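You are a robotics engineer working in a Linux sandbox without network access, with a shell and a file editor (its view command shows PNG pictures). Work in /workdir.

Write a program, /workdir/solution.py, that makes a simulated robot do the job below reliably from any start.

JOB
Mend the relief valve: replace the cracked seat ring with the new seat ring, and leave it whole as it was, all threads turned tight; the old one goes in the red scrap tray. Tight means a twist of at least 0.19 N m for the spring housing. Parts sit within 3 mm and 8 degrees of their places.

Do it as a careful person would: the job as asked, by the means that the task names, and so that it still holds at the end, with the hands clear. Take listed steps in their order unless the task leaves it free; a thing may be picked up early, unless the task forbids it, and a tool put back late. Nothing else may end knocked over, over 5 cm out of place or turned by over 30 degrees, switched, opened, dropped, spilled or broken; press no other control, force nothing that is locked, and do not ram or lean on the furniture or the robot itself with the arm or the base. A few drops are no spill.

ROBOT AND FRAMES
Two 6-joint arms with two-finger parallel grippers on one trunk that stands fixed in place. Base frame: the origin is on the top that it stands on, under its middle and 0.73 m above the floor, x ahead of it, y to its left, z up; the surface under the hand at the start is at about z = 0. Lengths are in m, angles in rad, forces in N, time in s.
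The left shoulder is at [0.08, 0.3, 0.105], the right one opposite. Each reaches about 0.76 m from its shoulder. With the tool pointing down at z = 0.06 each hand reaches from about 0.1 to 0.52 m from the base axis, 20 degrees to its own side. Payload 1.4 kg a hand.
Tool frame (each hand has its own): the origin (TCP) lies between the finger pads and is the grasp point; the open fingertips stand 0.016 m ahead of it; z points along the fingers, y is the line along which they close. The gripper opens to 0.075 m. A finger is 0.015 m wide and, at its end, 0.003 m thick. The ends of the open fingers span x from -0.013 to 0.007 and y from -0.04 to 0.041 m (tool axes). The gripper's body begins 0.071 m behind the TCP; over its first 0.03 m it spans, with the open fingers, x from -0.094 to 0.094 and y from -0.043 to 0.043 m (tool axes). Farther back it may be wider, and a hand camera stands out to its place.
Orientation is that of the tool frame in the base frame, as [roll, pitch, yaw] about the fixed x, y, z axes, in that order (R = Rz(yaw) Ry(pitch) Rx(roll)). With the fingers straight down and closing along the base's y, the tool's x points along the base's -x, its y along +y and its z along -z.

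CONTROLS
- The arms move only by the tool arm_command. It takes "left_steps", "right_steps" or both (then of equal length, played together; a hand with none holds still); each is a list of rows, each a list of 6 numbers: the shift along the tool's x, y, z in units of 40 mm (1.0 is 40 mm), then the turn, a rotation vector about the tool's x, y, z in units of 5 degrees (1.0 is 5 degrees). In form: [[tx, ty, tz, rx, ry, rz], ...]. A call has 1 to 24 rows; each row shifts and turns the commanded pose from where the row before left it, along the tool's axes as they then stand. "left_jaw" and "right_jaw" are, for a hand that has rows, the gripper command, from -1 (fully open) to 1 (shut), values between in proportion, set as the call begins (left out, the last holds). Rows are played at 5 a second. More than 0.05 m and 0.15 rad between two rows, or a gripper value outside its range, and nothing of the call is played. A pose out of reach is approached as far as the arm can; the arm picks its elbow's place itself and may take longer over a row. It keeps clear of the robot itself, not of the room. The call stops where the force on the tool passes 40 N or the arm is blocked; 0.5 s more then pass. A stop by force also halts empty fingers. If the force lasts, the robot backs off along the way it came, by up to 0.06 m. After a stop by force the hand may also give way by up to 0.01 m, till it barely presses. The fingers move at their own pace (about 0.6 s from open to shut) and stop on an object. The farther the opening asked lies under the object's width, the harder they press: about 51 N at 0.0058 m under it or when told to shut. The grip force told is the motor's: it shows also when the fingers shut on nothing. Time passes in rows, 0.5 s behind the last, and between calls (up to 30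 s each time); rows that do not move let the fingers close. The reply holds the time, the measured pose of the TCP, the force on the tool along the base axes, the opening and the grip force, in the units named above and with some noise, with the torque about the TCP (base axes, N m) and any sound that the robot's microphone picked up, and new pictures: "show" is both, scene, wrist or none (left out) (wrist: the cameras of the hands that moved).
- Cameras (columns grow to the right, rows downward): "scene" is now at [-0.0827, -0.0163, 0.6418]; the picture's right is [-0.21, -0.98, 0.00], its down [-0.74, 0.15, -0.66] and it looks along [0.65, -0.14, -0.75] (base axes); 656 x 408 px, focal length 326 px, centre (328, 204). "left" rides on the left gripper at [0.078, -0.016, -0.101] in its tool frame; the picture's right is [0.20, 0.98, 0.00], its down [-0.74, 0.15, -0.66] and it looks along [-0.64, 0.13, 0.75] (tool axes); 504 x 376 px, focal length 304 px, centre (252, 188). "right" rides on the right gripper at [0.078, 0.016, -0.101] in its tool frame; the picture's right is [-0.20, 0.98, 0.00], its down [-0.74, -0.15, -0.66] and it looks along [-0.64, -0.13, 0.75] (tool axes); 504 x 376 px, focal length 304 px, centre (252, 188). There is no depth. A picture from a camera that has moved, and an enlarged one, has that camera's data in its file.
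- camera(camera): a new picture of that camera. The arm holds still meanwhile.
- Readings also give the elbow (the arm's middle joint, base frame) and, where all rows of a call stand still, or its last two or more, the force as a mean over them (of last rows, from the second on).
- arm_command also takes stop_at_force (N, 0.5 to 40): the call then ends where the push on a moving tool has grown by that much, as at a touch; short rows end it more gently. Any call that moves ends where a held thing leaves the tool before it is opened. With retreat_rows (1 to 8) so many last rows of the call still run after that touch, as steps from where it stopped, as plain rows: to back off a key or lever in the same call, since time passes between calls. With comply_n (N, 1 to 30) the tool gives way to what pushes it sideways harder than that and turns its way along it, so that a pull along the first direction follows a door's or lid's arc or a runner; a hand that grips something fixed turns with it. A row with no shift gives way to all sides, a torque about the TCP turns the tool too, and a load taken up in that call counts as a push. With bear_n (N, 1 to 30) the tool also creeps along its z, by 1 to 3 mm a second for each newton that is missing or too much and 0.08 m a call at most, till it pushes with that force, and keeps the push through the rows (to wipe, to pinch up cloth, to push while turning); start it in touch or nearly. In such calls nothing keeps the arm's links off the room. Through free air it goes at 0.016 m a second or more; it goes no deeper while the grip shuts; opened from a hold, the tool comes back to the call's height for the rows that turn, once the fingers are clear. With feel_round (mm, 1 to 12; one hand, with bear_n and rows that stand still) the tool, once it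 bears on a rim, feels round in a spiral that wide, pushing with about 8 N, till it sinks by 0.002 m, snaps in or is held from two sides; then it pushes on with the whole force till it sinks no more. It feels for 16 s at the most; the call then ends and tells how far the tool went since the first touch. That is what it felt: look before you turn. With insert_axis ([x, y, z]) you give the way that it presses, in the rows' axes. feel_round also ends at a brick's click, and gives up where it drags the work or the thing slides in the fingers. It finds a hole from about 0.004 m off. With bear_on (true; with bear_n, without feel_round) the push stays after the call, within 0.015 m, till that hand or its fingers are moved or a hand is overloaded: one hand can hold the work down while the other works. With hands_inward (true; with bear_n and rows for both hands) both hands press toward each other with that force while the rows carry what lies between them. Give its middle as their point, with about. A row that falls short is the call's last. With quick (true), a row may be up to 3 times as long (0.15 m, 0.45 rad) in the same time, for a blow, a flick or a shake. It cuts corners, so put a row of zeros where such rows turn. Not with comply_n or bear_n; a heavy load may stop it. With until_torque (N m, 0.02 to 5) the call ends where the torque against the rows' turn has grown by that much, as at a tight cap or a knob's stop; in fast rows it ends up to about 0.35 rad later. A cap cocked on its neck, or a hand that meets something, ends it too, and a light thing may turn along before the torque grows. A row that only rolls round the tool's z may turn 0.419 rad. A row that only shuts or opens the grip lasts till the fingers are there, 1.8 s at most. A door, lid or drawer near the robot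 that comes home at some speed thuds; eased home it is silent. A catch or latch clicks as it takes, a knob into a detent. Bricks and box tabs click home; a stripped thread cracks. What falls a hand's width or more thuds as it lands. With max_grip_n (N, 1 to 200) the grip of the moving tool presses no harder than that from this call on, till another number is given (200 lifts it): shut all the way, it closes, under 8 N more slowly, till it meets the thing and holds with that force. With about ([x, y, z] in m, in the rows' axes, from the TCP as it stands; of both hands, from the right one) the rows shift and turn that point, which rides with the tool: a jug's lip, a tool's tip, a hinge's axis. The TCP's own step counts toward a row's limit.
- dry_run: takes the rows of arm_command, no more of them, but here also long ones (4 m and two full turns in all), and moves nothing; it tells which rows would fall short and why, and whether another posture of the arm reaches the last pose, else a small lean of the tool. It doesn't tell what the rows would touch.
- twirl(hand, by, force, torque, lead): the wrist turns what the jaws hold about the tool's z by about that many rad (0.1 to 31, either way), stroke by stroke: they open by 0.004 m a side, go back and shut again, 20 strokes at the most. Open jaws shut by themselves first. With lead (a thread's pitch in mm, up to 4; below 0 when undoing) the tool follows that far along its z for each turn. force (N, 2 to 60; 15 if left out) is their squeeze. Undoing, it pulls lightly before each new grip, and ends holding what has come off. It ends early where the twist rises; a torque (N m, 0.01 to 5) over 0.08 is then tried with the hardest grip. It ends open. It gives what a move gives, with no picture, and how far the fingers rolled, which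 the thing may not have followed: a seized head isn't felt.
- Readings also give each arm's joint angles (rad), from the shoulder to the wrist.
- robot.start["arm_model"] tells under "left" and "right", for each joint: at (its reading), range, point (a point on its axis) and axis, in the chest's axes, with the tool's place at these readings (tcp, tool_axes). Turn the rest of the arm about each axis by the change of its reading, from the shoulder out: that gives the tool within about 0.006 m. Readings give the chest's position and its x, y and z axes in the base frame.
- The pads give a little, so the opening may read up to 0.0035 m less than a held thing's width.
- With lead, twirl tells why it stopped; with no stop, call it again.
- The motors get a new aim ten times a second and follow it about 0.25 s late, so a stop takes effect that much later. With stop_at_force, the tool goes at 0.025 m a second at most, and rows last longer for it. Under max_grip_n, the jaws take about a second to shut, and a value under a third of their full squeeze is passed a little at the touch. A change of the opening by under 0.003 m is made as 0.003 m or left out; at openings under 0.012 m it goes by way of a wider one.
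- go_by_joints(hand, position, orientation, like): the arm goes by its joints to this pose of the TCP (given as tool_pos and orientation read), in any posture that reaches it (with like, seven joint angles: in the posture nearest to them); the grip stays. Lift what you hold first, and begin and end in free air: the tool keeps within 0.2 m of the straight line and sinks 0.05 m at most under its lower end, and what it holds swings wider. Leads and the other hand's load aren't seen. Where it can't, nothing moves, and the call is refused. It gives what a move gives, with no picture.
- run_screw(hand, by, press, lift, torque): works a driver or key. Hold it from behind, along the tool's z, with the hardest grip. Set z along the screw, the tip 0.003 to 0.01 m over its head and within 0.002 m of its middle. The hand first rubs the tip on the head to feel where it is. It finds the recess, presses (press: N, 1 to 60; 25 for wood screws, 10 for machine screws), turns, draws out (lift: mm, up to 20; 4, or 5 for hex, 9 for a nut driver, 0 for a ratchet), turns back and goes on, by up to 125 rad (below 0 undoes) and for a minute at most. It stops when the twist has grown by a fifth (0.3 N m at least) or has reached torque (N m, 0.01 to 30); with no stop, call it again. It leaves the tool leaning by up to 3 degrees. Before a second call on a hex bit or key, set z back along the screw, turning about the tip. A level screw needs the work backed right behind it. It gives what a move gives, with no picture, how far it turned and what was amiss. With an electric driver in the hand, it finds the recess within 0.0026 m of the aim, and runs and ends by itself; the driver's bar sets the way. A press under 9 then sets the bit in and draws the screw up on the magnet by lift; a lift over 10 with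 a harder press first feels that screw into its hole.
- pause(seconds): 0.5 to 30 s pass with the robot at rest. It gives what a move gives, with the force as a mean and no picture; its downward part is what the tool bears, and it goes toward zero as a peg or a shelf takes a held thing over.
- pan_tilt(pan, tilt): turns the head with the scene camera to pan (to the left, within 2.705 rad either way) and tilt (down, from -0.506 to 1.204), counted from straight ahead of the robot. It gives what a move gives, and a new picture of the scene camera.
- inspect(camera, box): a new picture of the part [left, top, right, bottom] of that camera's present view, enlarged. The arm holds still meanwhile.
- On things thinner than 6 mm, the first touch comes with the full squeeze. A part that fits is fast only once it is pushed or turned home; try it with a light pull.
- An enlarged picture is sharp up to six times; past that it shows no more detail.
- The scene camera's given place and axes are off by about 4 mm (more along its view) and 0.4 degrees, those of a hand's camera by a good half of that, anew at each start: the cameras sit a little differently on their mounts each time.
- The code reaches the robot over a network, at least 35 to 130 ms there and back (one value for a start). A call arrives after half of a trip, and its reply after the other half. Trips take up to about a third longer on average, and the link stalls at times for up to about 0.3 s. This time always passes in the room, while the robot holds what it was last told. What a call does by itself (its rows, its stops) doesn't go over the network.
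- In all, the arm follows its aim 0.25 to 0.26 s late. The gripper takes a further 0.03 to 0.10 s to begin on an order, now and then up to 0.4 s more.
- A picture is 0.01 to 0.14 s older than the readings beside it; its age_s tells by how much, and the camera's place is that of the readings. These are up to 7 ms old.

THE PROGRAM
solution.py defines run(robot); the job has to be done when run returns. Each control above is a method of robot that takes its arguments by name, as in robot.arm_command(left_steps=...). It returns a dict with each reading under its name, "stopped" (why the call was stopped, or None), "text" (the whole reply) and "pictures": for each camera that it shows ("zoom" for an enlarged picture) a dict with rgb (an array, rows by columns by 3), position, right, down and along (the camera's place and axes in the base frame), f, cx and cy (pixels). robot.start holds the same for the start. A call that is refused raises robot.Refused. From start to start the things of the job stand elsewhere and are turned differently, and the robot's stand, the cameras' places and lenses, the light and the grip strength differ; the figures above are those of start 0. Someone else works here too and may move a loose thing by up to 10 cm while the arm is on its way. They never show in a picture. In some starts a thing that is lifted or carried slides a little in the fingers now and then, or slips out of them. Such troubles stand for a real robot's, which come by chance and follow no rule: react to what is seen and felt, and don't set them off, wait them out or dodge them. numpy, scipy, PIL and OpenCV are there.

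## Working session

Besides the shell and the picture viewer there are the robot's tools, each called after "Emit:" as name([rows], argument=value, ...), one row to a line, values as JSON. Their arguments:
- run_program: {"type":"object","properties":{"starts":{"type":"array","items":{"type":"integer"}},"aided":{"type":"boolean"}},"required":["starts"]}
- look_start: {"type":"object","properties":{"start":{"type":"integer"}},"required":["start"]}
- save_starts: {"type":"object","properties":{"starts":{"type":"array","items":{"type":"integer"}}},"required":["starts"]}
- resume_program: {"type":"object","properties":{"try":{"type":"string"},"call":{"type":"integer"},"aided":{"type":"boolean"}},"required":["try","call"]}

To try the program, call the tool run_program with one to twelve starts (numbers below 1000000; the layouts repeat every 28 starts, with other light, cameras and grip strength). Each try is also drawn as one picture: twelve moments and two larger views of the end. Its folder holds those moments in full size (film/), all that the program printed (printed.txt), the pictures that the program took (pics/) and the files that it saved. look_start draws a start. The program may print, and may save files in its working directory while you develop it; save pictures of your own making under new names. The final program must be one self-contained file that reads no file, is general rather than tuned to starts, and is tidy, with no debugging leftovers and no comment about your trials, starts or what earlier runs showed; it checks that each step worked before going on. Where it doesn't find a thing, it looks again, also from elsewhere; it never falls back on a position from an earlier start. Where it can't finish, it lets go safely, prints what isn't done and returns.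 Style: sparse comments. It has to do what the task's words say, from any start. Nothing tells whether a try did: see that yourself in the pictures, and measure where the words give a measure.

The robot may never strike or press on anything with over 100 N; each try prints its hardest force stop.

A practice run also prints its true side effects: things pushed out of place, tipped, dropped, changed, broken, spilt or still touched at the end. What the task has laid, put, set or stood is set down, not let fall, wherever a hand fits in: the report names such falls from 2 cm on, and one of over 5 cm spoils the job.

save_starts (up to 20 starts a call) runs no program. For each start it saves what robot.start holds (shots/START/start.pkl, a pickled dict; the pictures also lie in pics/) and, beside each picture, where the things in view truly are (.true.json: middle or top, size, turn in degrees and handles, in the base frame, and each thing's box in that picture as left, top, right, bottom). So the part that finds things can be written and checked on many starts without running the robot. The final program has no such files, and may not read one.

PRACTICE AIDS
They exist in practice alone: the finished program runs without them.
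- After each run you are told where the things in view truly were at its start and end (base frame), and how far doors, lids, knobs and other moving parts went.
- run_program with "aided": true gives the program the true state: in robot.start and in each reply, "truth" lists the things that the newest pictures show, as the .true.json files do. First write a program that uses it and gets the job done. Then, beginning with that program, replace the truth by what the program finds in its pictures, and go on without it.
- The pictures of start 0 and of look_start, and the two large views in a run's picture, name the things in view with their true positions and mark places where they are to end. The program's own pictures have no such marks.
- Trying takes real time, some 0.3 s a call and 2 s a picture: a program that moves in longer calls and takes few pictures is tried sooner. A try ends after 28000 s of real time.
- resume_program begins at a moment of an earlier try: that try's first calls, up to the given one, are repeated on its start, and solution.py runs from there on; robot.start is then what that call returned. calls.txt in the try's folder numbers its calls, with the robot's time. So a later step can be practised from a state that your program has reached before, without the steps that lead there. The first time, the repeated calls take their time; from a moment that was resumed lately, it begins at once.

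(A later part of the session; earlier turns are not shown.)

```bash
cd /workdir && cat job.py | sed -n 1,520p
```

```text
from vision import *

# z: its foot on the valve; colour: shows `patch` above its foot; at: the tool's point that goes `hold` above its foot
Part = namedtuple("Part", "name shape z height colour patch at hold lean opening width play force weight")
CASE = Part("spring housing", HOUSING, THREAD_START, 0.093, "brass", 0.06,
            (-0.002, 0, 0), 0.08, 0.45, 0.075, 0.044, 0.0025, 35, 3.0)
POPPET = Part("poppet and spring", STACK, SEAT_TOP, 0.063, "black", 0.052,
              (-0.002, 0, 0.0056), 0.0042, 0.6, 0.05, 0.027, 0.0012, 18, 1.0)
OLD = Part("cracked seat ring", OLD_RING, SEAT, 0.012, "brown", 0.009,
           (0, 0, 0.012), 0.0078, 0.3, 0.042, 0.0241, 0.0018, 18, 0.0)
NEW = OLD._replace(name="new seat ring", shape=NEW_RING, colour="pale")
PITCH = 0.0015 / (2 * np.pi)
SNUG, TIGHT = 0.2, 0.4


class Slipped(Trouble):
    pass


def grasp(part, foot, heading, lean):
    return tool(foot + part.hold * UP, heading, lean, part.at)


def backed(T, by):
    return T @ frame([0, 0, -by])


def fallen(part):
    if part is CASE:
        return part._replace(shape=TOPPLED, hold=0.074, force=50)
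    return part._replace(shape=part.shape.either_way(part.height), hold=part.height / 2)


def tipped(part, middle, yaw, rise=0.0, gap=0.0):
    """Pose of a part with its middle over a place, and its axis rising from the table by an angle."""
    R = rot(yaw * UP) @ rot([0, np.pi / 2 - rise, 0])
    return frame([*(middle[:2] - part.height / 2 * R[:2, 2]), gap + part.width / 2 * np.cos(rise)], R)


def coloured(view, part, pose):
    """Whether the part's colour shows where it should; for the poppet, that of the button on top of its spring."""
    pixels = np.clip(view.project(around(pose, 0.01, part.patch - 0.002, part.patch + 0.002)), 0, view.size - 1).astype(int)
    return getattr(Bench(view), part.colour)[pixels[:, 1], pixels[:, 0]].mean() > 0.3


def best_fit(view, shape, poses, spread):
    return max((fit(view, shape, pose, spread)[:2] for pose in poses), key=lambda found: found[1])


def hand_spheres(hand, T, opening):
    half = opening / 2
    fingers = [[x, side * (half + y), z, r] for side in (-1, 1) for x, y, z, r in (
        (0, 0.0015, 0.011, 0.004), (-0.003, 0.004, 0, 0.008), (-0.009, 0.008, -0.022, 0.016), (-0.012, 0.013, -0.05, 0.026))]
    spheres = np.array(fingers + [[0, 0, -0.105, 0.043], [-0.06, 0, -0.105, 0.036], [0, 0, -0.17, 0.045],
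                                  [*hand.camera[:3, 3], 0.025]])
    return apply(T, spheres[:, :3]), spheres[:, 3]


class Repair:
    def __init__(self, robot):
        self.robot = robot
        self.hands = [Hand(robot, "left"), Hand(robot, "right")]
        self.fitted, self.parked, self.ring, self.handled = [OLD, POPPET, CASE], None, None, set()
        self.foot, self.thread = SHOULDER, 4.25 * 2 * np.pi

    # Seeing

    def scene(self, points=None):
        return take(self.robot, "scene", self.lens, points)

    def turn_head(self, pan, tilt):
        self.lens = View(self.robot.pan_tilt(pan=pan, tilt=tilt)["pictures"]["scene"])

    def at_valve(self, z):
        return self.valve[:3, 3] + z * UP

    @property
    def valve_top(self):
        return max([SEAT + 0.005] + [part.z + part.height for part in self.fitted])

    def find_valve(self):
        for self.gaze in ((0.1, 0.95), (0.5, 0.9), (-0.4, 0.9), (0.1, 0.6)):
            self.turn_head(*self.gaze)
            for spot in Bench(self.lens).housings(SHOULDER):
                spot = raised(spot, -SHOULDER)
                view = self.scene(around(spot, 0.095, 0, 0.13))
                guesses = [spot @ frame([0, 0, 0], rot(yaw * UP)) for yaw in np.arange(4) * np.pi / 4]
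                pose, support = best_fit(view, CLOSED, guesses, loose([0.006, 0.006, 0], 0, 0.25))
                if support > 0.7:
                    self.valve = pose
                    self.plate = (np.abs((Bench.PLACES - pose[:2, 3]) @ pose[:2, :2]) < [0.045, 0.06]).all(-1)
                    self.main, self.helper = sorted(self.hands, key=lambda hand: norm(hand.base - pose[:2, 3]))
                    return
        raise Trouble("the valve is not in sight")

    def cameras(self):
        """The head's camera, then the main hand's from several places, then the head's turned aside."""
        yield self.scene
        hand = self.main
        for swing in (0, -0.6, 0.6, -1.2):
            bearing = hand.bearing(self.at_valve(0)) - swing * np.sign(hand.base[1])
            goal = tool([*(hand.base + 0.23 * np.array([np.cos(bearing), np.sin(bearing)])), 0.17], bearing, 0.15)
            if self.room(hand, goal) > 0.01:
                self.travel(hand, goal, jaw=0.075)
                yield hand.look
        self.stand_by(hand)
        for pan in (-0.6, 0.6):
            self.turn_head(self.gaze[0] + pan, 1.1)
            yield self.scene

    def spots(self, bench, part):
        """Where a view suggests that the part stands, and where it may lie on its side."""
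        if part is CASE:
            return bench.housings(0), bench.labels()
        if part is POPPET:
            return bench.springs(), ()
        colour, valve = getattr(bench, part.colour), shape_blocker(BOSS.topped(OLD_RING, SEAT), self.valve)
        on_plate, on_table = ([spot for spot in spots if not valve(apply(spot, [0.009 * UP]), bench.view.eye)] for spots in (
            bench.rings(colour, ~colour, PLATE, self.plate), bench.rings(colour, bench.mat)))
        return (on_plate + on_table, on_table) if part.name in self.handled else (on_table, ())

    def find(self, part, cameras):
        """Where the part stands or lies, or None."""
        for camera in cameras:
            standing, lying = self.spots(Bench(camera()), part)
            for spot in standing:
                view = camera(around(spot, 0.035, 0, part.height))
                pose, support, _ = fit(view, part.shape, spot, loose([0.004, 0.004, 0.001]))
                if support > 0.62 and coloured(view, part, pose):
                    return frame([*pose[:2, 3], spot[2, 3]])
            for spot in lying:
                guesses = [tipped(part, spot[:3, 3], yaw) for yaw in np.arange(12) * np.pi / 6]
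                view = camera(around(spot, 0.025 + part.height / 2, 0, part.width))
                pose, support = best_fit(view, fallen(part).shape, guesses, loose(part.width * np.array([0.18, 0.18, 0.11]), 0.1, 0.2))
                if support > 0.68 and coloured(view, part, pose):
                    return pose

    def survey(self, part=None, pose=None):
        """Maps how far each place is from things on the table, leaving out one that is to be picked up."""
        self.turn_head(*self.gaze)
        bench = Bench(self.lens)
        free = bench.flat(bench.mat, 0) > 0.5
        if part:
            cells, behind = np.pad(Bench.PLACES.reshape(-1, 2), ((0, 0), (0, 1))), shape_blocker(part.shape, pose)
            covered = behind(cells, bench.view.eye) | behind(cells, pose[:3, 3] + UP)
            free |= distance_transform_edt(~covered.reshape(free.shape)) * Bench.CELL < 0.008
        free[self.plate] = (bench.flat(bench.brass, PLATE)[self.plate] < 0.5) & (part is not None and pose[2, 3] == PLATE)
        free = cv2.morphologyEx(free.astype(np.uint8), cv2.MORPH_CLOSE, np.ones((3, 3)))
        sheets = cv2.morphologyEx((bench.flat(bench.pale, 0) > 0.5).astype(np.uint8), cv2.MORPH_OPEN, np.ones((14, 14)))
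        ahead = Bench.PLACES[..., 0] > self.valve[0, 3] + 0.05
        layers = [(free | (bench.flat(bench.mat, z) > 0.5), z + 0.014) for z in (0.012, 0.026)]
        self.gaps = [(distance_transform_edt(layer) * Bench.CELL, top)
                     for layer, top in ((free, 0.012), *layers, (~ahead | (sheets == 0), 0.2))]

    def blockers(self):
        standing = [shape_blocker(part.shape, frame(self.at_valve(part.z))) for part in self.fitted]
        return standing + [shape_blocker(hand.part.shape, hand.carried) for hand in self.hands if hand.part]

    def sight_boss(self, hand, top=0.085):
        view = hand.look(around(self.valve, 0.05, 0.01, top))
        hand.sight(view, BOSS, self.valve, self.blockers())
        return view

    def see_held(self, hand, shift=0.002, tilt=0.04):
        """Finds how the part lies between the fingers, also if it has slid or swung."""
        pose, part, axes = hand.carried, hand.part, np.kron(np.eye(2), hand.pose[:3, :3])
        view = hand.look(around(pose, 0.03, -0.02, part.height + 0.005))
        seen, support, _ = fit(view, part.shape, pose, axes * [shift, 0.0005, shift, 0.008, tilt, 0.008], hand.fingers())
        if support < 0.7:
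            slid, better, _ = fit(view, part.shape, raised(pose, -0.008), axes * [0.005, 0.001, 0.007, 0.01, 0.15, 0.01], hand.fingers())
            if better > support + 0.12:
                seen, support = slid, better
        if support > 0.5:
            hand.held = inv(hand.pose) @ seen
        print("held", hand.held[:3, 3] * 1000, "axis", hand.held[:3, 2], "op %.1f" % (hand.opening * 1000))  #D
        return support

    def see_seated(self, hand, part):
        """How far the part is off its place on the valve; None if it is not there, or not whole."""
        place = frame(self.at_valve(part.z))
        view = hand.look(around(self.valve, 0.05, 0.01, part.z + part.height))
        hand.sight(view, BOSS, self.valve, [*self.blockers(), shape_blocker(part.shape, place)])
        seen, support, _ = fit(view, part.shape, place, loose(0.002, 0.05), hand.fingers())
        print("seated", twist(place, seen) * 1000, coloured(view, part, seen))  #D
        if support > 0.45 and coloured(view, part, seen):
            return twist(place, seen)

    # Planning and moving

    def room(self, hand, T, opening=0.075, skip=()):
        """Least distance between the hand at a pose and anything else."""
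        centres, radii = hand_spheres(hand, T, opening)
        cells = np.clip((centres[:, :2] - Bench.CORNER) / Bench.CELL, 0, np.array(Bench.PLACES.shape[:2]) - 1).astype(int)
        columns = [(gap[cells[:, 0], cells[:, 1]], top) for gap, top in self.gaps]
        posts = [(other.base, 0.075, 0.3) for other in self.hands] + [(np.zeros(2), 0.05, 0.6)]
        if "valve" not in skip:
            posts.append((self.valve[:2, 3], 0.024, self.valve_top))
        if self.parked is not None and CASE.name not in skip:
            posts.append((self.parked[:2, 3], 0.024, CASE.height))
        columns += [(np.maximum(norm(centres[:, :2] - at, axis=1) - radius, 0), top) for at, radius, top in posts]
        other = self.hands[hand is self.hands[0]]
        beside, sizes = hand_spheres(other, other.pose, other.opening)
        return min(*((np.hypot(gap, np.maximum(centres[:, 2] - top, 0)) - radii).min() for gap, top in columns),
                   (norm(centres[:, None] - beside, axis=-1) - sizes - radii[:, None]).min() - 0.02,
                   (centres[8:, 2] - radii[8:]).min())

    def merit(self, hand, poses, **room):
        """How far a run of poses keeps from joint limits and obstacles: 1 will do, 3 is ample."""
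        merit, q = 3, None
        for T in poses:
            q, margin = hand.solve(T, q)
            merit = min(merit, margin / 0.05, self.room(hand, T, **room) / 0.008)
            if merit < -1.6:
                break
        return merit

    def choose(self, hand, point, lean, poses, leans=(0,), turn=0.0, **room):
        """The best heading and lean for a set of poses at a point, and their merit."""
        best = (-np.inf,)
        for change in leans:
            for swing in np.linspace(-1.6, 1.6, 17):
                heading = hand.bearing(point) + swing
                cost = 0.25 * abs(swing - turn) + abs(change)
                if 3 - cost < best[0]:
                    continue
                merit = self.merit(hand, poses(heading, lean + change), **room)
                best = max(best, (merit - cost, merit, heading, lean + change))
        print("choose", point, "swing %.2f lean %.2f merit %.1f" % (best[2] - hand.bearing(point), best[3], best[1]))  #D
        return best[2], best[3], best[1]

    def free_places(self, hand, near):
        """Places to set a part down, out of the way of the valve, the arms and the new ring, with their scores."""
        places = Bench.PLACES[::5, ::5].reshape(-1, 2)
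        gap = np.minimum(self.gaps[0][0][::5, ::5].ravel(), 0.07)
        centre = self.valve[:2, 3]
        keep_off = [(centre + 0.13 * (other.base - centre) / norm(other.base - centre), 0.085) for other in self.hands]
        for at, distance in keep_off + [(centre, 0.14)] + ([] if self.ring is None else [(self.ring[:2, 3], 0.12)]):
            gap = np.minimum(gap, norm(places - at, axis=1) - distance + 0.07)
        reach = norm(places - hand.base, axis=1)
        score = gap - 0.1 * norm(places - near[:2], axis=1) - np.abs(reach - np.clip(reach, 0.27, 0.42))
        for _ in range(6):
            i = score.argmax()
            yield np.r_[places[i], 0], score[i]
            score = np.where(norm(places - places[i], axis=1) < 0.04, -np.inf, score)

    def check(self, hand):
        """Looks into a stop or a change of the grip; tells whether the last move ran to its end."""
        stopped = hand.reply["stopped"]
        if stopped and not (hand.part and "left the tool" in stopped):
            raise Trouble(f"the {hand.name} arm was stopped: {stopped}")
        if hand.part and (stopped or not hand.holds()):
            hand.jaws(0, hand.part.force)
            self.confirm(hand)
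        return not stopped

    def confirm(self, hand):
        """Sees that the part is still held. The poppet has to be held by its disc, or it falls from the spring."""
        part, before = hand.part, hand.held
        if hand.opening > part.width - 0.006:
            support = self.see_held(hand)
            if part is not POPPET or support > 0.65 and hand.holds() and norm(twist(before, hand.held)[:3]) < 0.005:
                return
        hand.held = before
        raise Slipped(f"the {part.name} slipped out of the fingers")

    def go(self, hand, *goals, **options):
        for goal in goals:
            for _ in range(3):
                hand.move(goal, **options)
                if self.check(hand):
                    break

    def clear_height(self, hand):
        return max(self.valve_top, 0.11) + 0.03 + (max(hand.part.hold - 0.005, 0) if hand.part else 0)

    def travel(self, hand, goal, **options):
        height = self.clear_height(hand)
        high = [hand.reachable(raised(T, height - T[2, 3])) for T in (hand.pose, goal) if T[2, 3] < height - 0.01]
        self.go(hand, *high, goal, **options)

    def stand_by(self, hand, lean=0.45):
        outward = np.sign(hand.base[1])
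        bearing = outward * max(outward * hand.bearing(self.at_valve(0)) + 0.95, 0)
        place = [*(hand.base + 0.3 * np.array([np.cos(bearing), np.sin(bearing)])), self.clear_height(hand)]
        self.travel(hand, tool(place, bearing, lean))

    def prepare(self):
        self.find_valve()
        for hand in self.hands:
            if not hand.find_fingers():
                self.stand_by(hand, 0.2)
                hand.find_fingers()
            self.stand_by(hand)
        self.survey()
        self.ring = self.find(NEW, [self.scene])
        self.calibrate(self.helper, (0.0, 0.4))
        self.stand_by(self.helper)
        self.calibrate(self.main, (-0.7, 0.7, 0.0))
        self.plan_strokes()

    def calibrate(self, hand, turns):
        def poses(heading, lean):
            return [tool(self.at_valve(0.02), heading, lean, (-0.05, 0, 0.19))]
        seen = 0
        for turn in (*turns, -0.4, 1.0):
            heading, lean, _ = self.choose(hand, self.at_valve(0), 0.35, poses, (0, -0.2, 0.2, 0.35), turn)
            self.travel(hand, poses(heading, lean)[0])
            seen += hand.sight(hand.look(around(self.valve, 0.085, 0, 0.1)), CLOSED, self.valve)
            if seen == len(turns):
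                return
        if not seen:
            raise Trouble(f"the {hand.name} camera does not find the valve")

    # Taking and letting go

    def grip(self, hand, part, pose):
        hand.rest()
        hand.jaws(0, part.force)
        hand.part, hand.held = part, inv(hand.pose) @ pose
        hand.held[1, 3] = 0
        self.handled.add(part.name)

    def lift(self, hand):
        """Lifts the gripped part a little; if it does not come along as it was taken, it is let go where it lay."""
        if hand.holds():
            self.see_held(hand, 0.001, 0.03)
            start, taken, lay = hand.pose, hand.held, hand.carried
            hand.load = hand.part.weight
            if not hand.move(hand.reachable(raised(start, 0.014)), step=0.003) or not hand.holds():
                hand.jaws(0, hand.part.force)
            self.see_held(hand)
            risen, slid = hand.carried[2, 3] - lay[2, 3], twist(taken, hand.held)
            print("lift", "risen %.1f" % (risen * 1000), "slid", slid * 1000, "op %.1f" % (hand.opening * 1000))  #D
            if hand.holds() and risen > 0.004 and norm(slid[:3]) < 0.003 + 0.1 * hand.part.hold and norm(slid[3:]) < 0.15:
                return True
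            if hand.opening > 0.015:
                hand.move(raised(hand.pose, -risen if hand.holds() else start[2, 3] - hand.pose[2, 3]), step=0.003)
        self.release(hand)
        return False

    def release(self, hand, back=0.045):
        opening, hand.part, hand.load = hand.part.opening, None, 0.0
        hand.rest()
        hand.jaws(opening)
        if back:
            self.go(hand, backed(hand.pose, back), step=0.012)

    def touch_down(self, hand, goal, farther=0.0):
        """Lowers the hand from just over the goal till what it holds is borne."""
        for depth in np.arange(0.007, 0.014 + farther, 0.006):
            self.go(hand, raised(goal, -depth), step=0.004)
            if hand.pose[2, 3] > goal[2, 3] - depth + 0.0035:
                break

    def close_in(self, hand, part, pose, goal):
        """Takes a part off the table, steering by the hand's camera; tells whether it came up."""
        self.travel(hand, backed(goal, 0.07), jaw=part.opening)
        for stage, doubt in enumerate((0.004, 0.002, 0.0015)):
            view = hand.look(around(pose, 0.025 + 3 * doubt, 0, part.height))
            spread = loose(doubt, 8 * doubt, 15 * doubt) if pose[2, 2] < 0.5 else loose([doubt, doubt, 0.0015])
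            seen, support, _ = fit(view, part.shape, pose, spread, [*hand.fingers(), shape_blocker(BOSS, self.valve), *self.blockers()])
            if support < (0.38 if stage else 0.5):
                self.go(hand, backed(hand.pose, 0.02 * stage))
                return False
            pose, goal = seen, seen @ inv(pose) @ goal
            if stage < 2:
                self.go(hand, backed(goal, 0.028 * (1 - stage)), step=0.01)
        hand.inch(part.at, apply(goal, part.at), 0.0006 + 0.01 * part.hold)
        self.grip(hand, part, pose)
        return self.lift(hand)

    def pick_up(self, hand, part):
        pose = self.find(part, self.cameras())
        if pose is None:
            raise Trouble(f"the {part.name} cannot be found")
        self.stand_by(hand)
        self.survey(part, pose)
        if pose[2, 2] < 0.5:
            self.stand_up(part, pose)
            return False
        if part is CASE:
            self.parked = pose

        def poses(heading, lean):
            T = grasp(part, pose[:3, 3], heading, lean)
            return [T, backed(T, 0.028), backed(T, 0.07), raised(T, 0.05 + part.hold)]
        lean, leans = (self.lean, (0,)) if part is CASE else (part.lean, (0, 0.15, -0.15, 0.3, 0.42))
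        heading, lean, _ = self.choose(hand, pose[:3, 3], lean, poses, leans, opening=part.opening, skip=[part.name])
        return self.close_in(hand, part, pose, poses(heading, lean)[0])

    def tipping_ways(self, part, pose, rise, least):
        """Hands, grips and ways that take a fallen part to a free place and raise its axis by an angle."""
        middle, yaw = apply(pose, part.height / 2 * UP), np.arctan2(pose[1, 2], pose[0, 2])
        flat, options = tipped(part, middle, yaw), []
        hands = [hand for hand in self.hands if not hand.part]
        for slant, hand, side in product((0.68, 0.5) if rise else (0.5, 0.25, 0, -0.35, 0.68), hands, (1, -1)):
            goal = pose @ inv(flat) @ tool(apply(flat, part.hold * UP), yaw + np.pi * (side > 0), side * slant, part.at)
            if self.merit(hand, [goal, backed(goal, 0.035), backed(goal, 0.07)], opening=part.opening) > least:
                for (spot, score), turn in product(self.free_places(hand, middle if rise else self.at_valve(0)), np.arange(-8, 9) / 3):
                    askew = abs(np.arccos(np.cos(yaw + turn - hand.bearing(spot))) - 2.3) + 4 * abs(norm(spot[:2] - hand.base) - 0.33)
                    options.append((0.1 * abs(turn) - 40 * score + (0 if rise else askew), hand, goal, spot, turn))
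        for _, hand, goal, spot, turn in sorted(options, key=lambda option: option[0]):
            way = [tipped(part, middle + s * (spot - middle), yaw + s * turn, s * rise, 0.04) for s in np.linspace(0, 1, 9)]
            way.append(tipped(part, spot, yaw + turn, rise))
            ends = np.vstack([apply(place, [[0, 0, 0], [0, 0, part.height]]) for place in way[2:]])
            if (norm(ends[:, :2] - self.valve[:2, 3], axis=1).min() > 0.05
                    and self.merit(hand, way[::-1] @ inv(pose) @ goal, opening=part.opening) > least):
                yield hand, goal, way

    def plan_righting(self, part, pose):
        """A way to stand a fallen part up, or else to lay it so that there is one. A ring tips the last bit itself."""
        full = np.pi / 2 if part.height > part.width else 1.0
        for least, rise in product((1.2, 0.3, -0.6, -1.6), (full, 0)):
            for hand, goal, way in islice(self.tipping_ways(part, pose, rise, least), 0, 24, 4):
                if rise or any(self.tipping_ways(part, way[-1], full, 1.2)):
                    print("righting", least, hand.name, "lean", goal[:3, 2], "to", way[-1][:3, 2:].T)  #D
                    return hand, goal, way
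        raise Trouble(f"the {part.name} lies where no hand can take it")

    def stand_up(self, part, pose):
        self.parked = None if part is CASE else self.parked
        hand, goal, way = self.plan_righting(fallen(part), pose)
        with suppress(Slipped):
            if self.close_in(hand, fallen(part), pose, goal):
                for T in way[:-1] @ inv(hand.held):
                    self.go(hand, T, step=0.012)
                    self.see_held(hand)
                for gap in (0.02, 0.008):
                    self.go(hand, self.laid(hand, raised(way[-1], gap)), step=0.008)
                    self.see_held(hand)
                self.touch_down(hand, self.laid(hand, way[-1]))
        if hand.part:
            self.release(hand)
        self.stand_by(hand)

    def take_from_valve(self, hand, part):
        foot = self.at_valve(part.z)

        def poses(heading, lean):
            T = grasp(part, foot, heading, lean)
            return [T, raised(T, 0.035), backed(T, 0.05)]
        self.survey()
        heading, lean, _ = self.choose(hand, foot, part.lean, poses, (0, 0.15, -0.15), opening=0.05, skip=["valve"])
        goal, _, before = poses(heading, lean)
        self.travel(hand, before, jaw=0.05)
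        if part is POPPET and self.see_seated(hand, part) is None:
            self.fitted.remove(part)
            return False
        for stop in (raised(goal, 0.004), goal):
            self.sight_boss(hand)
            self.go(hand, stop)
        hand.inch(part.at, foot + part.hold * UP, 0.0006)
        for _ in range(3):
            self.grip(hand, part, frame(foot))
            if hand.opening < part.width + part.play:
                break
            self.release(hand, back=0)
            hand.sink(part.at, -0.0018)
        else:
            return False
        if hand.opening < 0.018:
            self.fitted.remove(part)
        self.sight_boss(hand)
        hand.held = inv(hand.pose) @ frame(foot)
        return self.lift(hand)

    def fetch(self, hand, part):
        for _ in range(8):
            if part not in self.fitted:
                self.stand_by(hand)
                if self.pick_up(hand, part):
                    self.parked = None if part is CASE else self.parked
                    return
            elif self.unscrew(hand) if part is CASE else self.take_from_valve(hand, part):
                self.fitted.remove(part)
                return
        raise Trouble(f"the {part.name} cannot be got hold of")

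    def may_be_on_valve(self, part):
        if part is not CASE:
            return part is POPPET or self.find(part, [self.scene]) is None
        guesses = [frame(self.at_valve(z)) for z in (THREAD_START, 0.068, 0.082)]
        seen, support = best_fit(self.scene(around(self.valve, 0.05, 0.03, 0.19)), HOUSING, guesses, loose([0.002, 0.002, 0.004], 0.04))
        self.foot = seen[2, 3] if seen[2, 3] > THREAD_START + 0.003 else THREAD_START
        return support > 0.6

    def put_back(self, hand):
        """Lowers what is left of the poppet's stack in the fingers, onto the rest if that is on the valve."""
        hand.part, miss = POPPET._replace(width=hand.opening), self.at_valve(self.valve_top) - hand.carried[:3, 3]
        with suppress(Slipped):
            if norm(miss[:2]) < 0.02:
                self.touch_down(hand, nudged(hand.pose, miss * [1, 1, 0]), max(-miss[2], 0))
            else:
                self.set_down(hand)

    def transfer(self, hand, part, put, arrived=lambda: False):
        """Puts a part where it belongs; if it is lost on the way, it is sought and taken again."""
        for _ in range(6):
            if hand.part is not part:
                self.fetch(hand, part)
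            try:
                return put(hand)
            except Slipped as slip:
                print(slip)
            if hand.part is POPPET and hand.opening > 0.015:
                self.put_back(hand)
            if hand.part:
                self.release(hand, back=0)
            for arm in (hand, self.helper) if part is CASE else (hand,):
                self.stand_by(arm)
            if self.may_be_on_valve(part):
                self.fitted.append(part)
            if arrived():
                return
        raise Trouble(f"the {part.name} keeps slipping")

    def let_down(self, hand, foot, gap, within, observe):
        """Centres the held part over a point of the valve's axis, and lowers it till its foot is there."""
        for attempt in range(4):
            q = hand.solve(self.upright(hand, foot), hand.q)[0]
```

```bash
cd /workdir && cat job.py | sed -n 516,840p
```

```text
    def let_down(self, hand, foot, gap, within, observe):
        """Centres the held part over a point of the valve's axis, and lowers it till its foot is there."""
        for attempt in range(4):
            q = hand.solve(self.upright(hand, foot), hand.q)[0]
            q[1] += (gap + 0.003 * bool(attempt)) / hand.point_slopes(hand.held[:3, 3])[2, 1]
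            self.go(hand, hand.forward(q)[0], step=0.006)
            for _ in range(4):
                observe(hand)
                at = hand.held[:3, 3]
                slope = hand.point_slopes(at)[:, 1]
                target = foot + gap * slope / slope[2]
                print("miss", (hand.carried[:3, 3] - target) * 1000)  #D
                if norm((hand.carried[:3, 3] - target)[:2]) < within:
                    break
                hand.inch(at, target, 0.6 * within)
                self.check(hand)
            for radius in (0, 0.0025 + 0.0005 * attempt):
                depth = hand.carried[2, 3] - foot[2] + 0.005
                hand.stir(at, radius, min(depth, 0.009)) if radius else hand.sink(at, depth)
                self.check(hand)
                observe(hand)
                print("down", radius, (hand.carried[:3, 3] - foot) * 1000)  #D
                if hand.carried[2, 3] - foot[2] < 0.002:
                    return
        raise Trouble(f"the {hand.part.name} does not go into its place")

    # The spring housing

    def on_housing(self, foot, heading):
        return grasp(CASE, self.at_valve(foot), heading, self.lean)

    def plan_strokes(self):
        """Finds the lean and the range of headings over which the main hand can turn the housing."""
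        hand = self.main

        def poses(heading, lean):
            return [grasp(CASE, self.at_valve(z), heading, lean) for z in (SHOULDER, 0.15)]
        self.middle, self.lean, _ = self.choose(hand, self.at_valve(0), CASE.lean, poses, (0, 0.1, 0.2), skip=["valve"])
        self.sweep = []
        for way in (-1, 1):
            heading, q = self.middle, None
            for _ in range(32):
                T = self.on_housing(THREAD_START, heading + way * 0.05)
                q, margin = hand.solve(T, q)
                if margin < 0.09 or self.room(hand, T, skip=["valve"]) < 0.01:
                    break
                heading += way * 0.05
            self.sweep.append(heading)

    def swing(self, hand, heading, rise=0.0, turn=0.13, **options):
        """Swings the hand round the valve's axis; tells whether it got there."""
        shares = np.linspace(0, 1, int(abs(heading - self.heading) / turn) + 2)[1:]
        goals = [self.on_housing(self.foot + rise * s, self.heading + (heading - self.heading) * s) for s in shares]
        done = hand.move(*goals, turn=1.0, **options)
        if not done and "torque" not in hand.reply["stopped"]:
            raise Trouble(f"the {hand.name} arm was stopped: {hand.reply['stopped']}")
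        axis = hand.pose[:3, 1]
        self.heading = self.middle + (np.arctan2(-axis[0], axis[1]) - self.middle + np.pi) % (2 * np.pi) - np.pi
        return done

    def take_hold(self, hand, heading):
        hand.jaws(CASE.opening)
        self.swing(hand, heading)
        hand.settle(self.on_housing(self.foot, heading), 0.002)

    def stroke(self, hand, start, end, force, **options):
        """One turn of the housing along its thread; tells whether it ran to its end."""
        self.take_hold(hand, start)
        hand.jaws(0, force)
        if abs(hand.opening - CASE.width) > 0.004:
            raise Trouble("the fingers miss the spring housing")
        before = self.foot
        done = self.swing(hand, end, np.clip(before + PITCH * (end - start), SHOULDER, THREAD_START) - before, **options)
        self.foot = np.clip(before + PITCH * (self.heading - start), SHOULDER, THREAD_START)
        print("stroke %.2f -> %.2f (%.2f)" % (start, self.heading, end), "Mz", hand.reply[hand.name + "_moment"][2], "op %.1f" % (hand.opening * 1000))  #D
        return done

    def reach_housing(self, hand):
        self.heading = self.middle
        goal = self.on_housing(self.foot, self.middle)
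        self.travel(hand, backed(goal, 0.05), jaw=CASE.opening)
        hand.sight(hand.look(around(self.valve, 0.08, 0, 0.14)), BODY.topped(HOUSING, self.foot), self.valve)
        self.go(hand, goal)

    def unscrew(self, hand):
        low, high = self.sweep
        self.reach_housing(hand)
        while self.thread > 0.1:
            self.stroke(hand, low, min(high, low + self.thread), CASE.force)
            self.thread -= min(high - low, self.thread)
        self.take_hold(hand, self.middle)
        self.grip(hand, CASE, frame(self.at_valve(self.foot)))
        if self.lift(hand):
            return True
        self.thread = high - low if self.foot <= THREAD_START else 0.0
        return False

    def laid(self, hand, place):
        """The tool pose that brings the held part's foot and axis to those of a place, with the least roll."""
        axes = hand.carried[:3, :3]
        return frame(place[:3, 3], rot(np.cross(axes[:, 2], place[:3, 2])) @ axes) @ inv(hand.held)

    def upright(self, hand, foot):
        return self.laid(hand, frame(foot))

    def set_down(self, hand):
        """Stands the held part on a free place of the table, and tells where."""
        part = hand.part

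        def poses(heading, lean):
            return [grasp(part, spot + z * UP, heading, lean) for z in (0, 0.13)]
        lean, options = np.arccos(-hand.held[2, 2]), []
        for spot, score in self.free_places(hand, self.at_valve(0)):
            heading, _, merit = self.choose(hand, spot, lean, poses)
            options.append((score + 0.015 * merit, spot, heading))
        _, spot, heading = max(options, key=lambda option: option[0])
        self.travel(hand, grasp(part, spot + 0.03 * UP, heading, lean))
        self.see_held(hand)
        self.go(hand, self.upright(hand, spot + 0.008 * UP), step=0.008)
        self.touch_down(hand, self.upright(hand, spot))
        place = frame(hand.carried[:3, 3] * [1, 1, 0])
        self.release(hand)
        return place

    def park_housing(self, hand):
        for foot in (0.085, 0.115, 0.15):
            self.go(hand, self.upright(hand, self.at_valve(foot)), step=0.008)
        self.see_held(hand)
        if hand.carried[2, 3] < 0.146:
            self.go(hand, hand.reachable(self.upright(hand, self.at_valve(0.152))), step=0.008)
        place = self.set_down(hand)
        self.parked, support, _ = fit(hand.look(around(place, 0.04, 0, 0.1)), HOUSING, place, loose(0.003), hand.fingers())
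        if support < 0.55:
            raise Slipped("the spring housing does not stand where it was set down")
        self.stand_by(hand)

    def watch_housing(self, hand):
        """Finds the held housing with the helper's camera, measured from the valve in the same picture."""
        watcher, pose = self.helper, hand.carried
        view = watcher.look(np.vstack([around(self.valve, 0.06, 0, 0.06), around(pose, 0.03, 0, 0.07)]))
        watcher.sight(view, BOSS, self.valve, self.blockers())
        for spread in (loose([0.002, 0.002, 0.004], 0.015), loose(0.006, 0.06)):
            seen, support, _ = fit(view, HOUSING, pose, spread, hand.fingers() + watcher.fingers())
            print("housing at", (seen[:3, 3] - self.at_valve(0)) * 1000, seen[:2, 2] * 1000)  #D
            if support > 0.65:
                hand.held = inv(hand.pose) @ seen
                return

    def put_housing_on(self, hand):
        watcher = self.helper

        def poses(heading, lean):
            return [tool(self.at_valve(0.08), heading, lean, (-0.1, 0, 0.11))]
        self.go(hand, hand.reachable(raised(hand.pose, self.clear_height(hand) - hand.pose[2, 3])))
        self.see_held(hand)
        above = self.on_housing(0.16, self.middle)
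        self.go(hand, hand.reachable(raised(above, max(0.16 - apply(above, hand.held[:3, 3])[2], 0))))
        self.see_held(hand)
        heading, lean, _ = self.choose(watcher, self.at_valve(0), 0.4, poses, (0, 0.15, -0.15))
        self.travel(watcher, poses(heading, lean)[0], jaw=0.075)
        self.watch_housing(hand)
        for foot, gap, within in ((0.124, 0.016, 0.0018), (0.076, 0.017, 0.0012), (THREAD_START + 0.001, 0.013, 0.0009)):
            self.let_down(hand, self.at_valve(foot), gap, within, self.watch_housing)
        self.release(hand, back=0)
        self.fitted.append(CASE)
        self.foot = THREAD_START
        self.stand_by(watcher)

    def tighten(self, hand):
        """Turns the housing slowly and hard; tells whether it stands still under the full twist."""
        start = self.middle + 0.3
        for _ in range(3):
            if self.stroke(hand, start, start - 0.6, 45, turn=0.02, until_torque=TIGHT):
                break
            if start - self.heading < 0.12:
                return True
        return False

    def screw_on(self):
        hand, (low, high) = self.main, self.sweep
        self.reach_housing(hand)
        for _ in range(int(6 * 2 * np.pi / (high - low)) + 2):
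            if not self.stroke(hand, high, low, 15, until_torque=SNUG) and self.tighten(hand):
                break
        else:
            raise Trouble("the spring housing does not come tight")
        hand.jaws(CASE.opening)
        self.go(hand, backed(hand.pose, 0.06))
        view = hand.look(around(self.valve, 0.08, 0, 0.14))
        hand.sight(view, BODY.topped(HOUSING, SHOULDER), self.valve)
        self.stand_by(hand)
        view = self.scene(around(self.valve, 0.095, 0, 0.15))
        body = fit(view, BODY, self.valve, loose(0.001))[0]
        seen, support, _ = fit(view, HOUSING, raised(body, SHOULDER + 0.002), loose([0, 0, 0.003]))
        print("final foot %.1f" % ((seen[2, 3] - body[2, 3]) * 1000))  #D
        if support > 0.6 and seen[2, 3] - body[2, 3] > SHOULDER + 0.003:
            raise Trouble("the spring housing has stuck before it was home")

    # The inner parts

    def hold_poppet(self, hand):
        self.go(hand, raised(hand.pose, 0.03), step=0.008)
        self.confirm(hand)
        self.stand_by(hand, POPPET.lean)

    def ring_in_tray(self):
        bench = Bench(self.scene())
        tray = bench.tray()
        for spot in bench.rings(~bench.red, bench.red, 0.004):
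            if tray is not None and (np.abs(apply(inv(tray), spot[:3, 3]))[:2] < [0.06, 0.045]).all():
                return True
        return False

    def find_tray(self):
        for pan in (0, -0.6, 0.6):
            self.turn_head(self.gaze[0] + pan, self.gaze[1])
            tray = Bench(self.lens).tray()
            if tray is not None:
                self.turn_head(*self.gaze)
                return tray[:3, 3]
        raise Trouble("the red scrap tray is not in sight")

    def scrap(self, hand):
        def poses(heading, lean):
            return [grasp(OLD, self.tray + z * UP, heading, lean) for z in (0.047, 0.072)]
        for _ in range(3):
            heading, lean, _ = self.choose(hand, self.tray, OLD.lean, poses, (0, 0.15, 0.3), opening=OLD.opening)
            self.travel(hand, poses(heading, lean)[1])
            seen = Bench(hand.look()).tray()
            if seen is not None and norm(seen[:3, 3] - self.tray) < 0.02:
                break
            self.stand_by(hand)
            self.tray = self.find_tray()
        else:
            self.travel(hand, poses(heading, lean)[1])
        goal = grasp(OLD, self.tray + 0.004 * UP, heading, lean)
        self.go(hand, raised(goal, 0.012))
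        self.touch_down(hand, goal)
        self.release(hand, back=0)
        self.stand_by(hand)
        if not self.ring_in_tray() and self.find(OLD, [self.scene]) is not None:
            self.tray = self.find_tray()
            raise Slipped("the cracked seat ring lies beside the tray")
        print("in tray", self.ring_in_tray())  #D

    def watch_seat(self, hand):
        self.sight_boss(hand)
        self.see_held(hand, 0.001, 0.02)

    def seat(self, hand):
        """Sets the held part on the valve's axis, and sees that it stays there."""
        part = hand.part
        foot, lean = self.at_valve(part.z), np.arccos(-hand.held[2, 2])

        def poses(heading, lean):
            return [grasp(part, foot + z * UP, heading, lean) for z in (0.03, 0.005)]
        heading, lean, _ = self.choose(hand, foot, lean, poses, opening=0.05, skip=["valve"])
        self.travel(hand, poses(heading, lean)[0])
        self.see_held(hand)
        self.sight_boss(hand)
        self.let_down(hand, foot, 0.0085, 0.0008, self.watch_seat)
        self.release(hand)
        miss = self.see_seated(hand, part)
        if miss is None or norm(miss[:3]) > 0.003 or norm(miss[3:]) > 0.14:
            raise Slipped(f"the {part.name} does not sit right")
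        self.fitted.append(part)
        self.stand_by(hand)

    # The job

    def remove_housing(self):
        self.transfer(self.main, CASE, self.park_housing)

    def remove_poppet(self):
        self.transfer(self.helper, POPPET, self.hold_poppet)

    def scrap_old_ring(self):
        self.tray = self.find_tray()
        self.transfer(self.main, OLD, self.scrap, self.ring_in_tray)

    def fit_new_ring(self):
        self.transfer(self.main, NEW, self.seat)

    def fit_poppet(self):
        self.transfer(self.helper, POPPET, self.seat)

    def fit_housing(self):
        self.transfer(self.main, CASE, self.put_housing_on, lambda: CASE in self.fitted and self.foot == THREAD_START)

    def give_up(self):
        """Sets down what the hands hold, and takes them clear."""
        for hand in (self.main, self.helper):
            with suppress(Trouble, self.robot.Refused):
                if hand.part:
                    self.set_down(hand)
            with suppress(Trouble, self.robot.Refused):
                hand.part, hand.load = None, 0.0
                hand.rest()
                hand.jaws(0.075)
                self.stand_by(hand)


STEPS = ((Repair.prepare, "find the valve"),
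         (Repair.remove_housing, "take the spring housing off"),
         (Repair.remove_poppet, "lift the poppet and spring out"),
         (Repair.scrap_old_ring, "put the cracked seat ring in the scrap tray"),
         (Repair.fit_new_ring, "fit the new seat ring"),
         (Repair.fit_poppet, "put the poppet and spring back"),
         (Repair.fit_housing, "put the spring housing back"),
         (Repair.screw_on, "turn the spring housing tight"))


def run(robot):
    repair = Repair(robot)
    for done, (step, _) in enumerate(STEPS):
        try:
            step(repair)
        except (Trouble, robot.Refused) as trouble:
            if done:
                repair.give_up()
            print(f"Stopped: {trouble}. Not done: {'; '.join(text for _, text in STEPS[done:])}.")
            return
    print("The relief valve is mended.")
```

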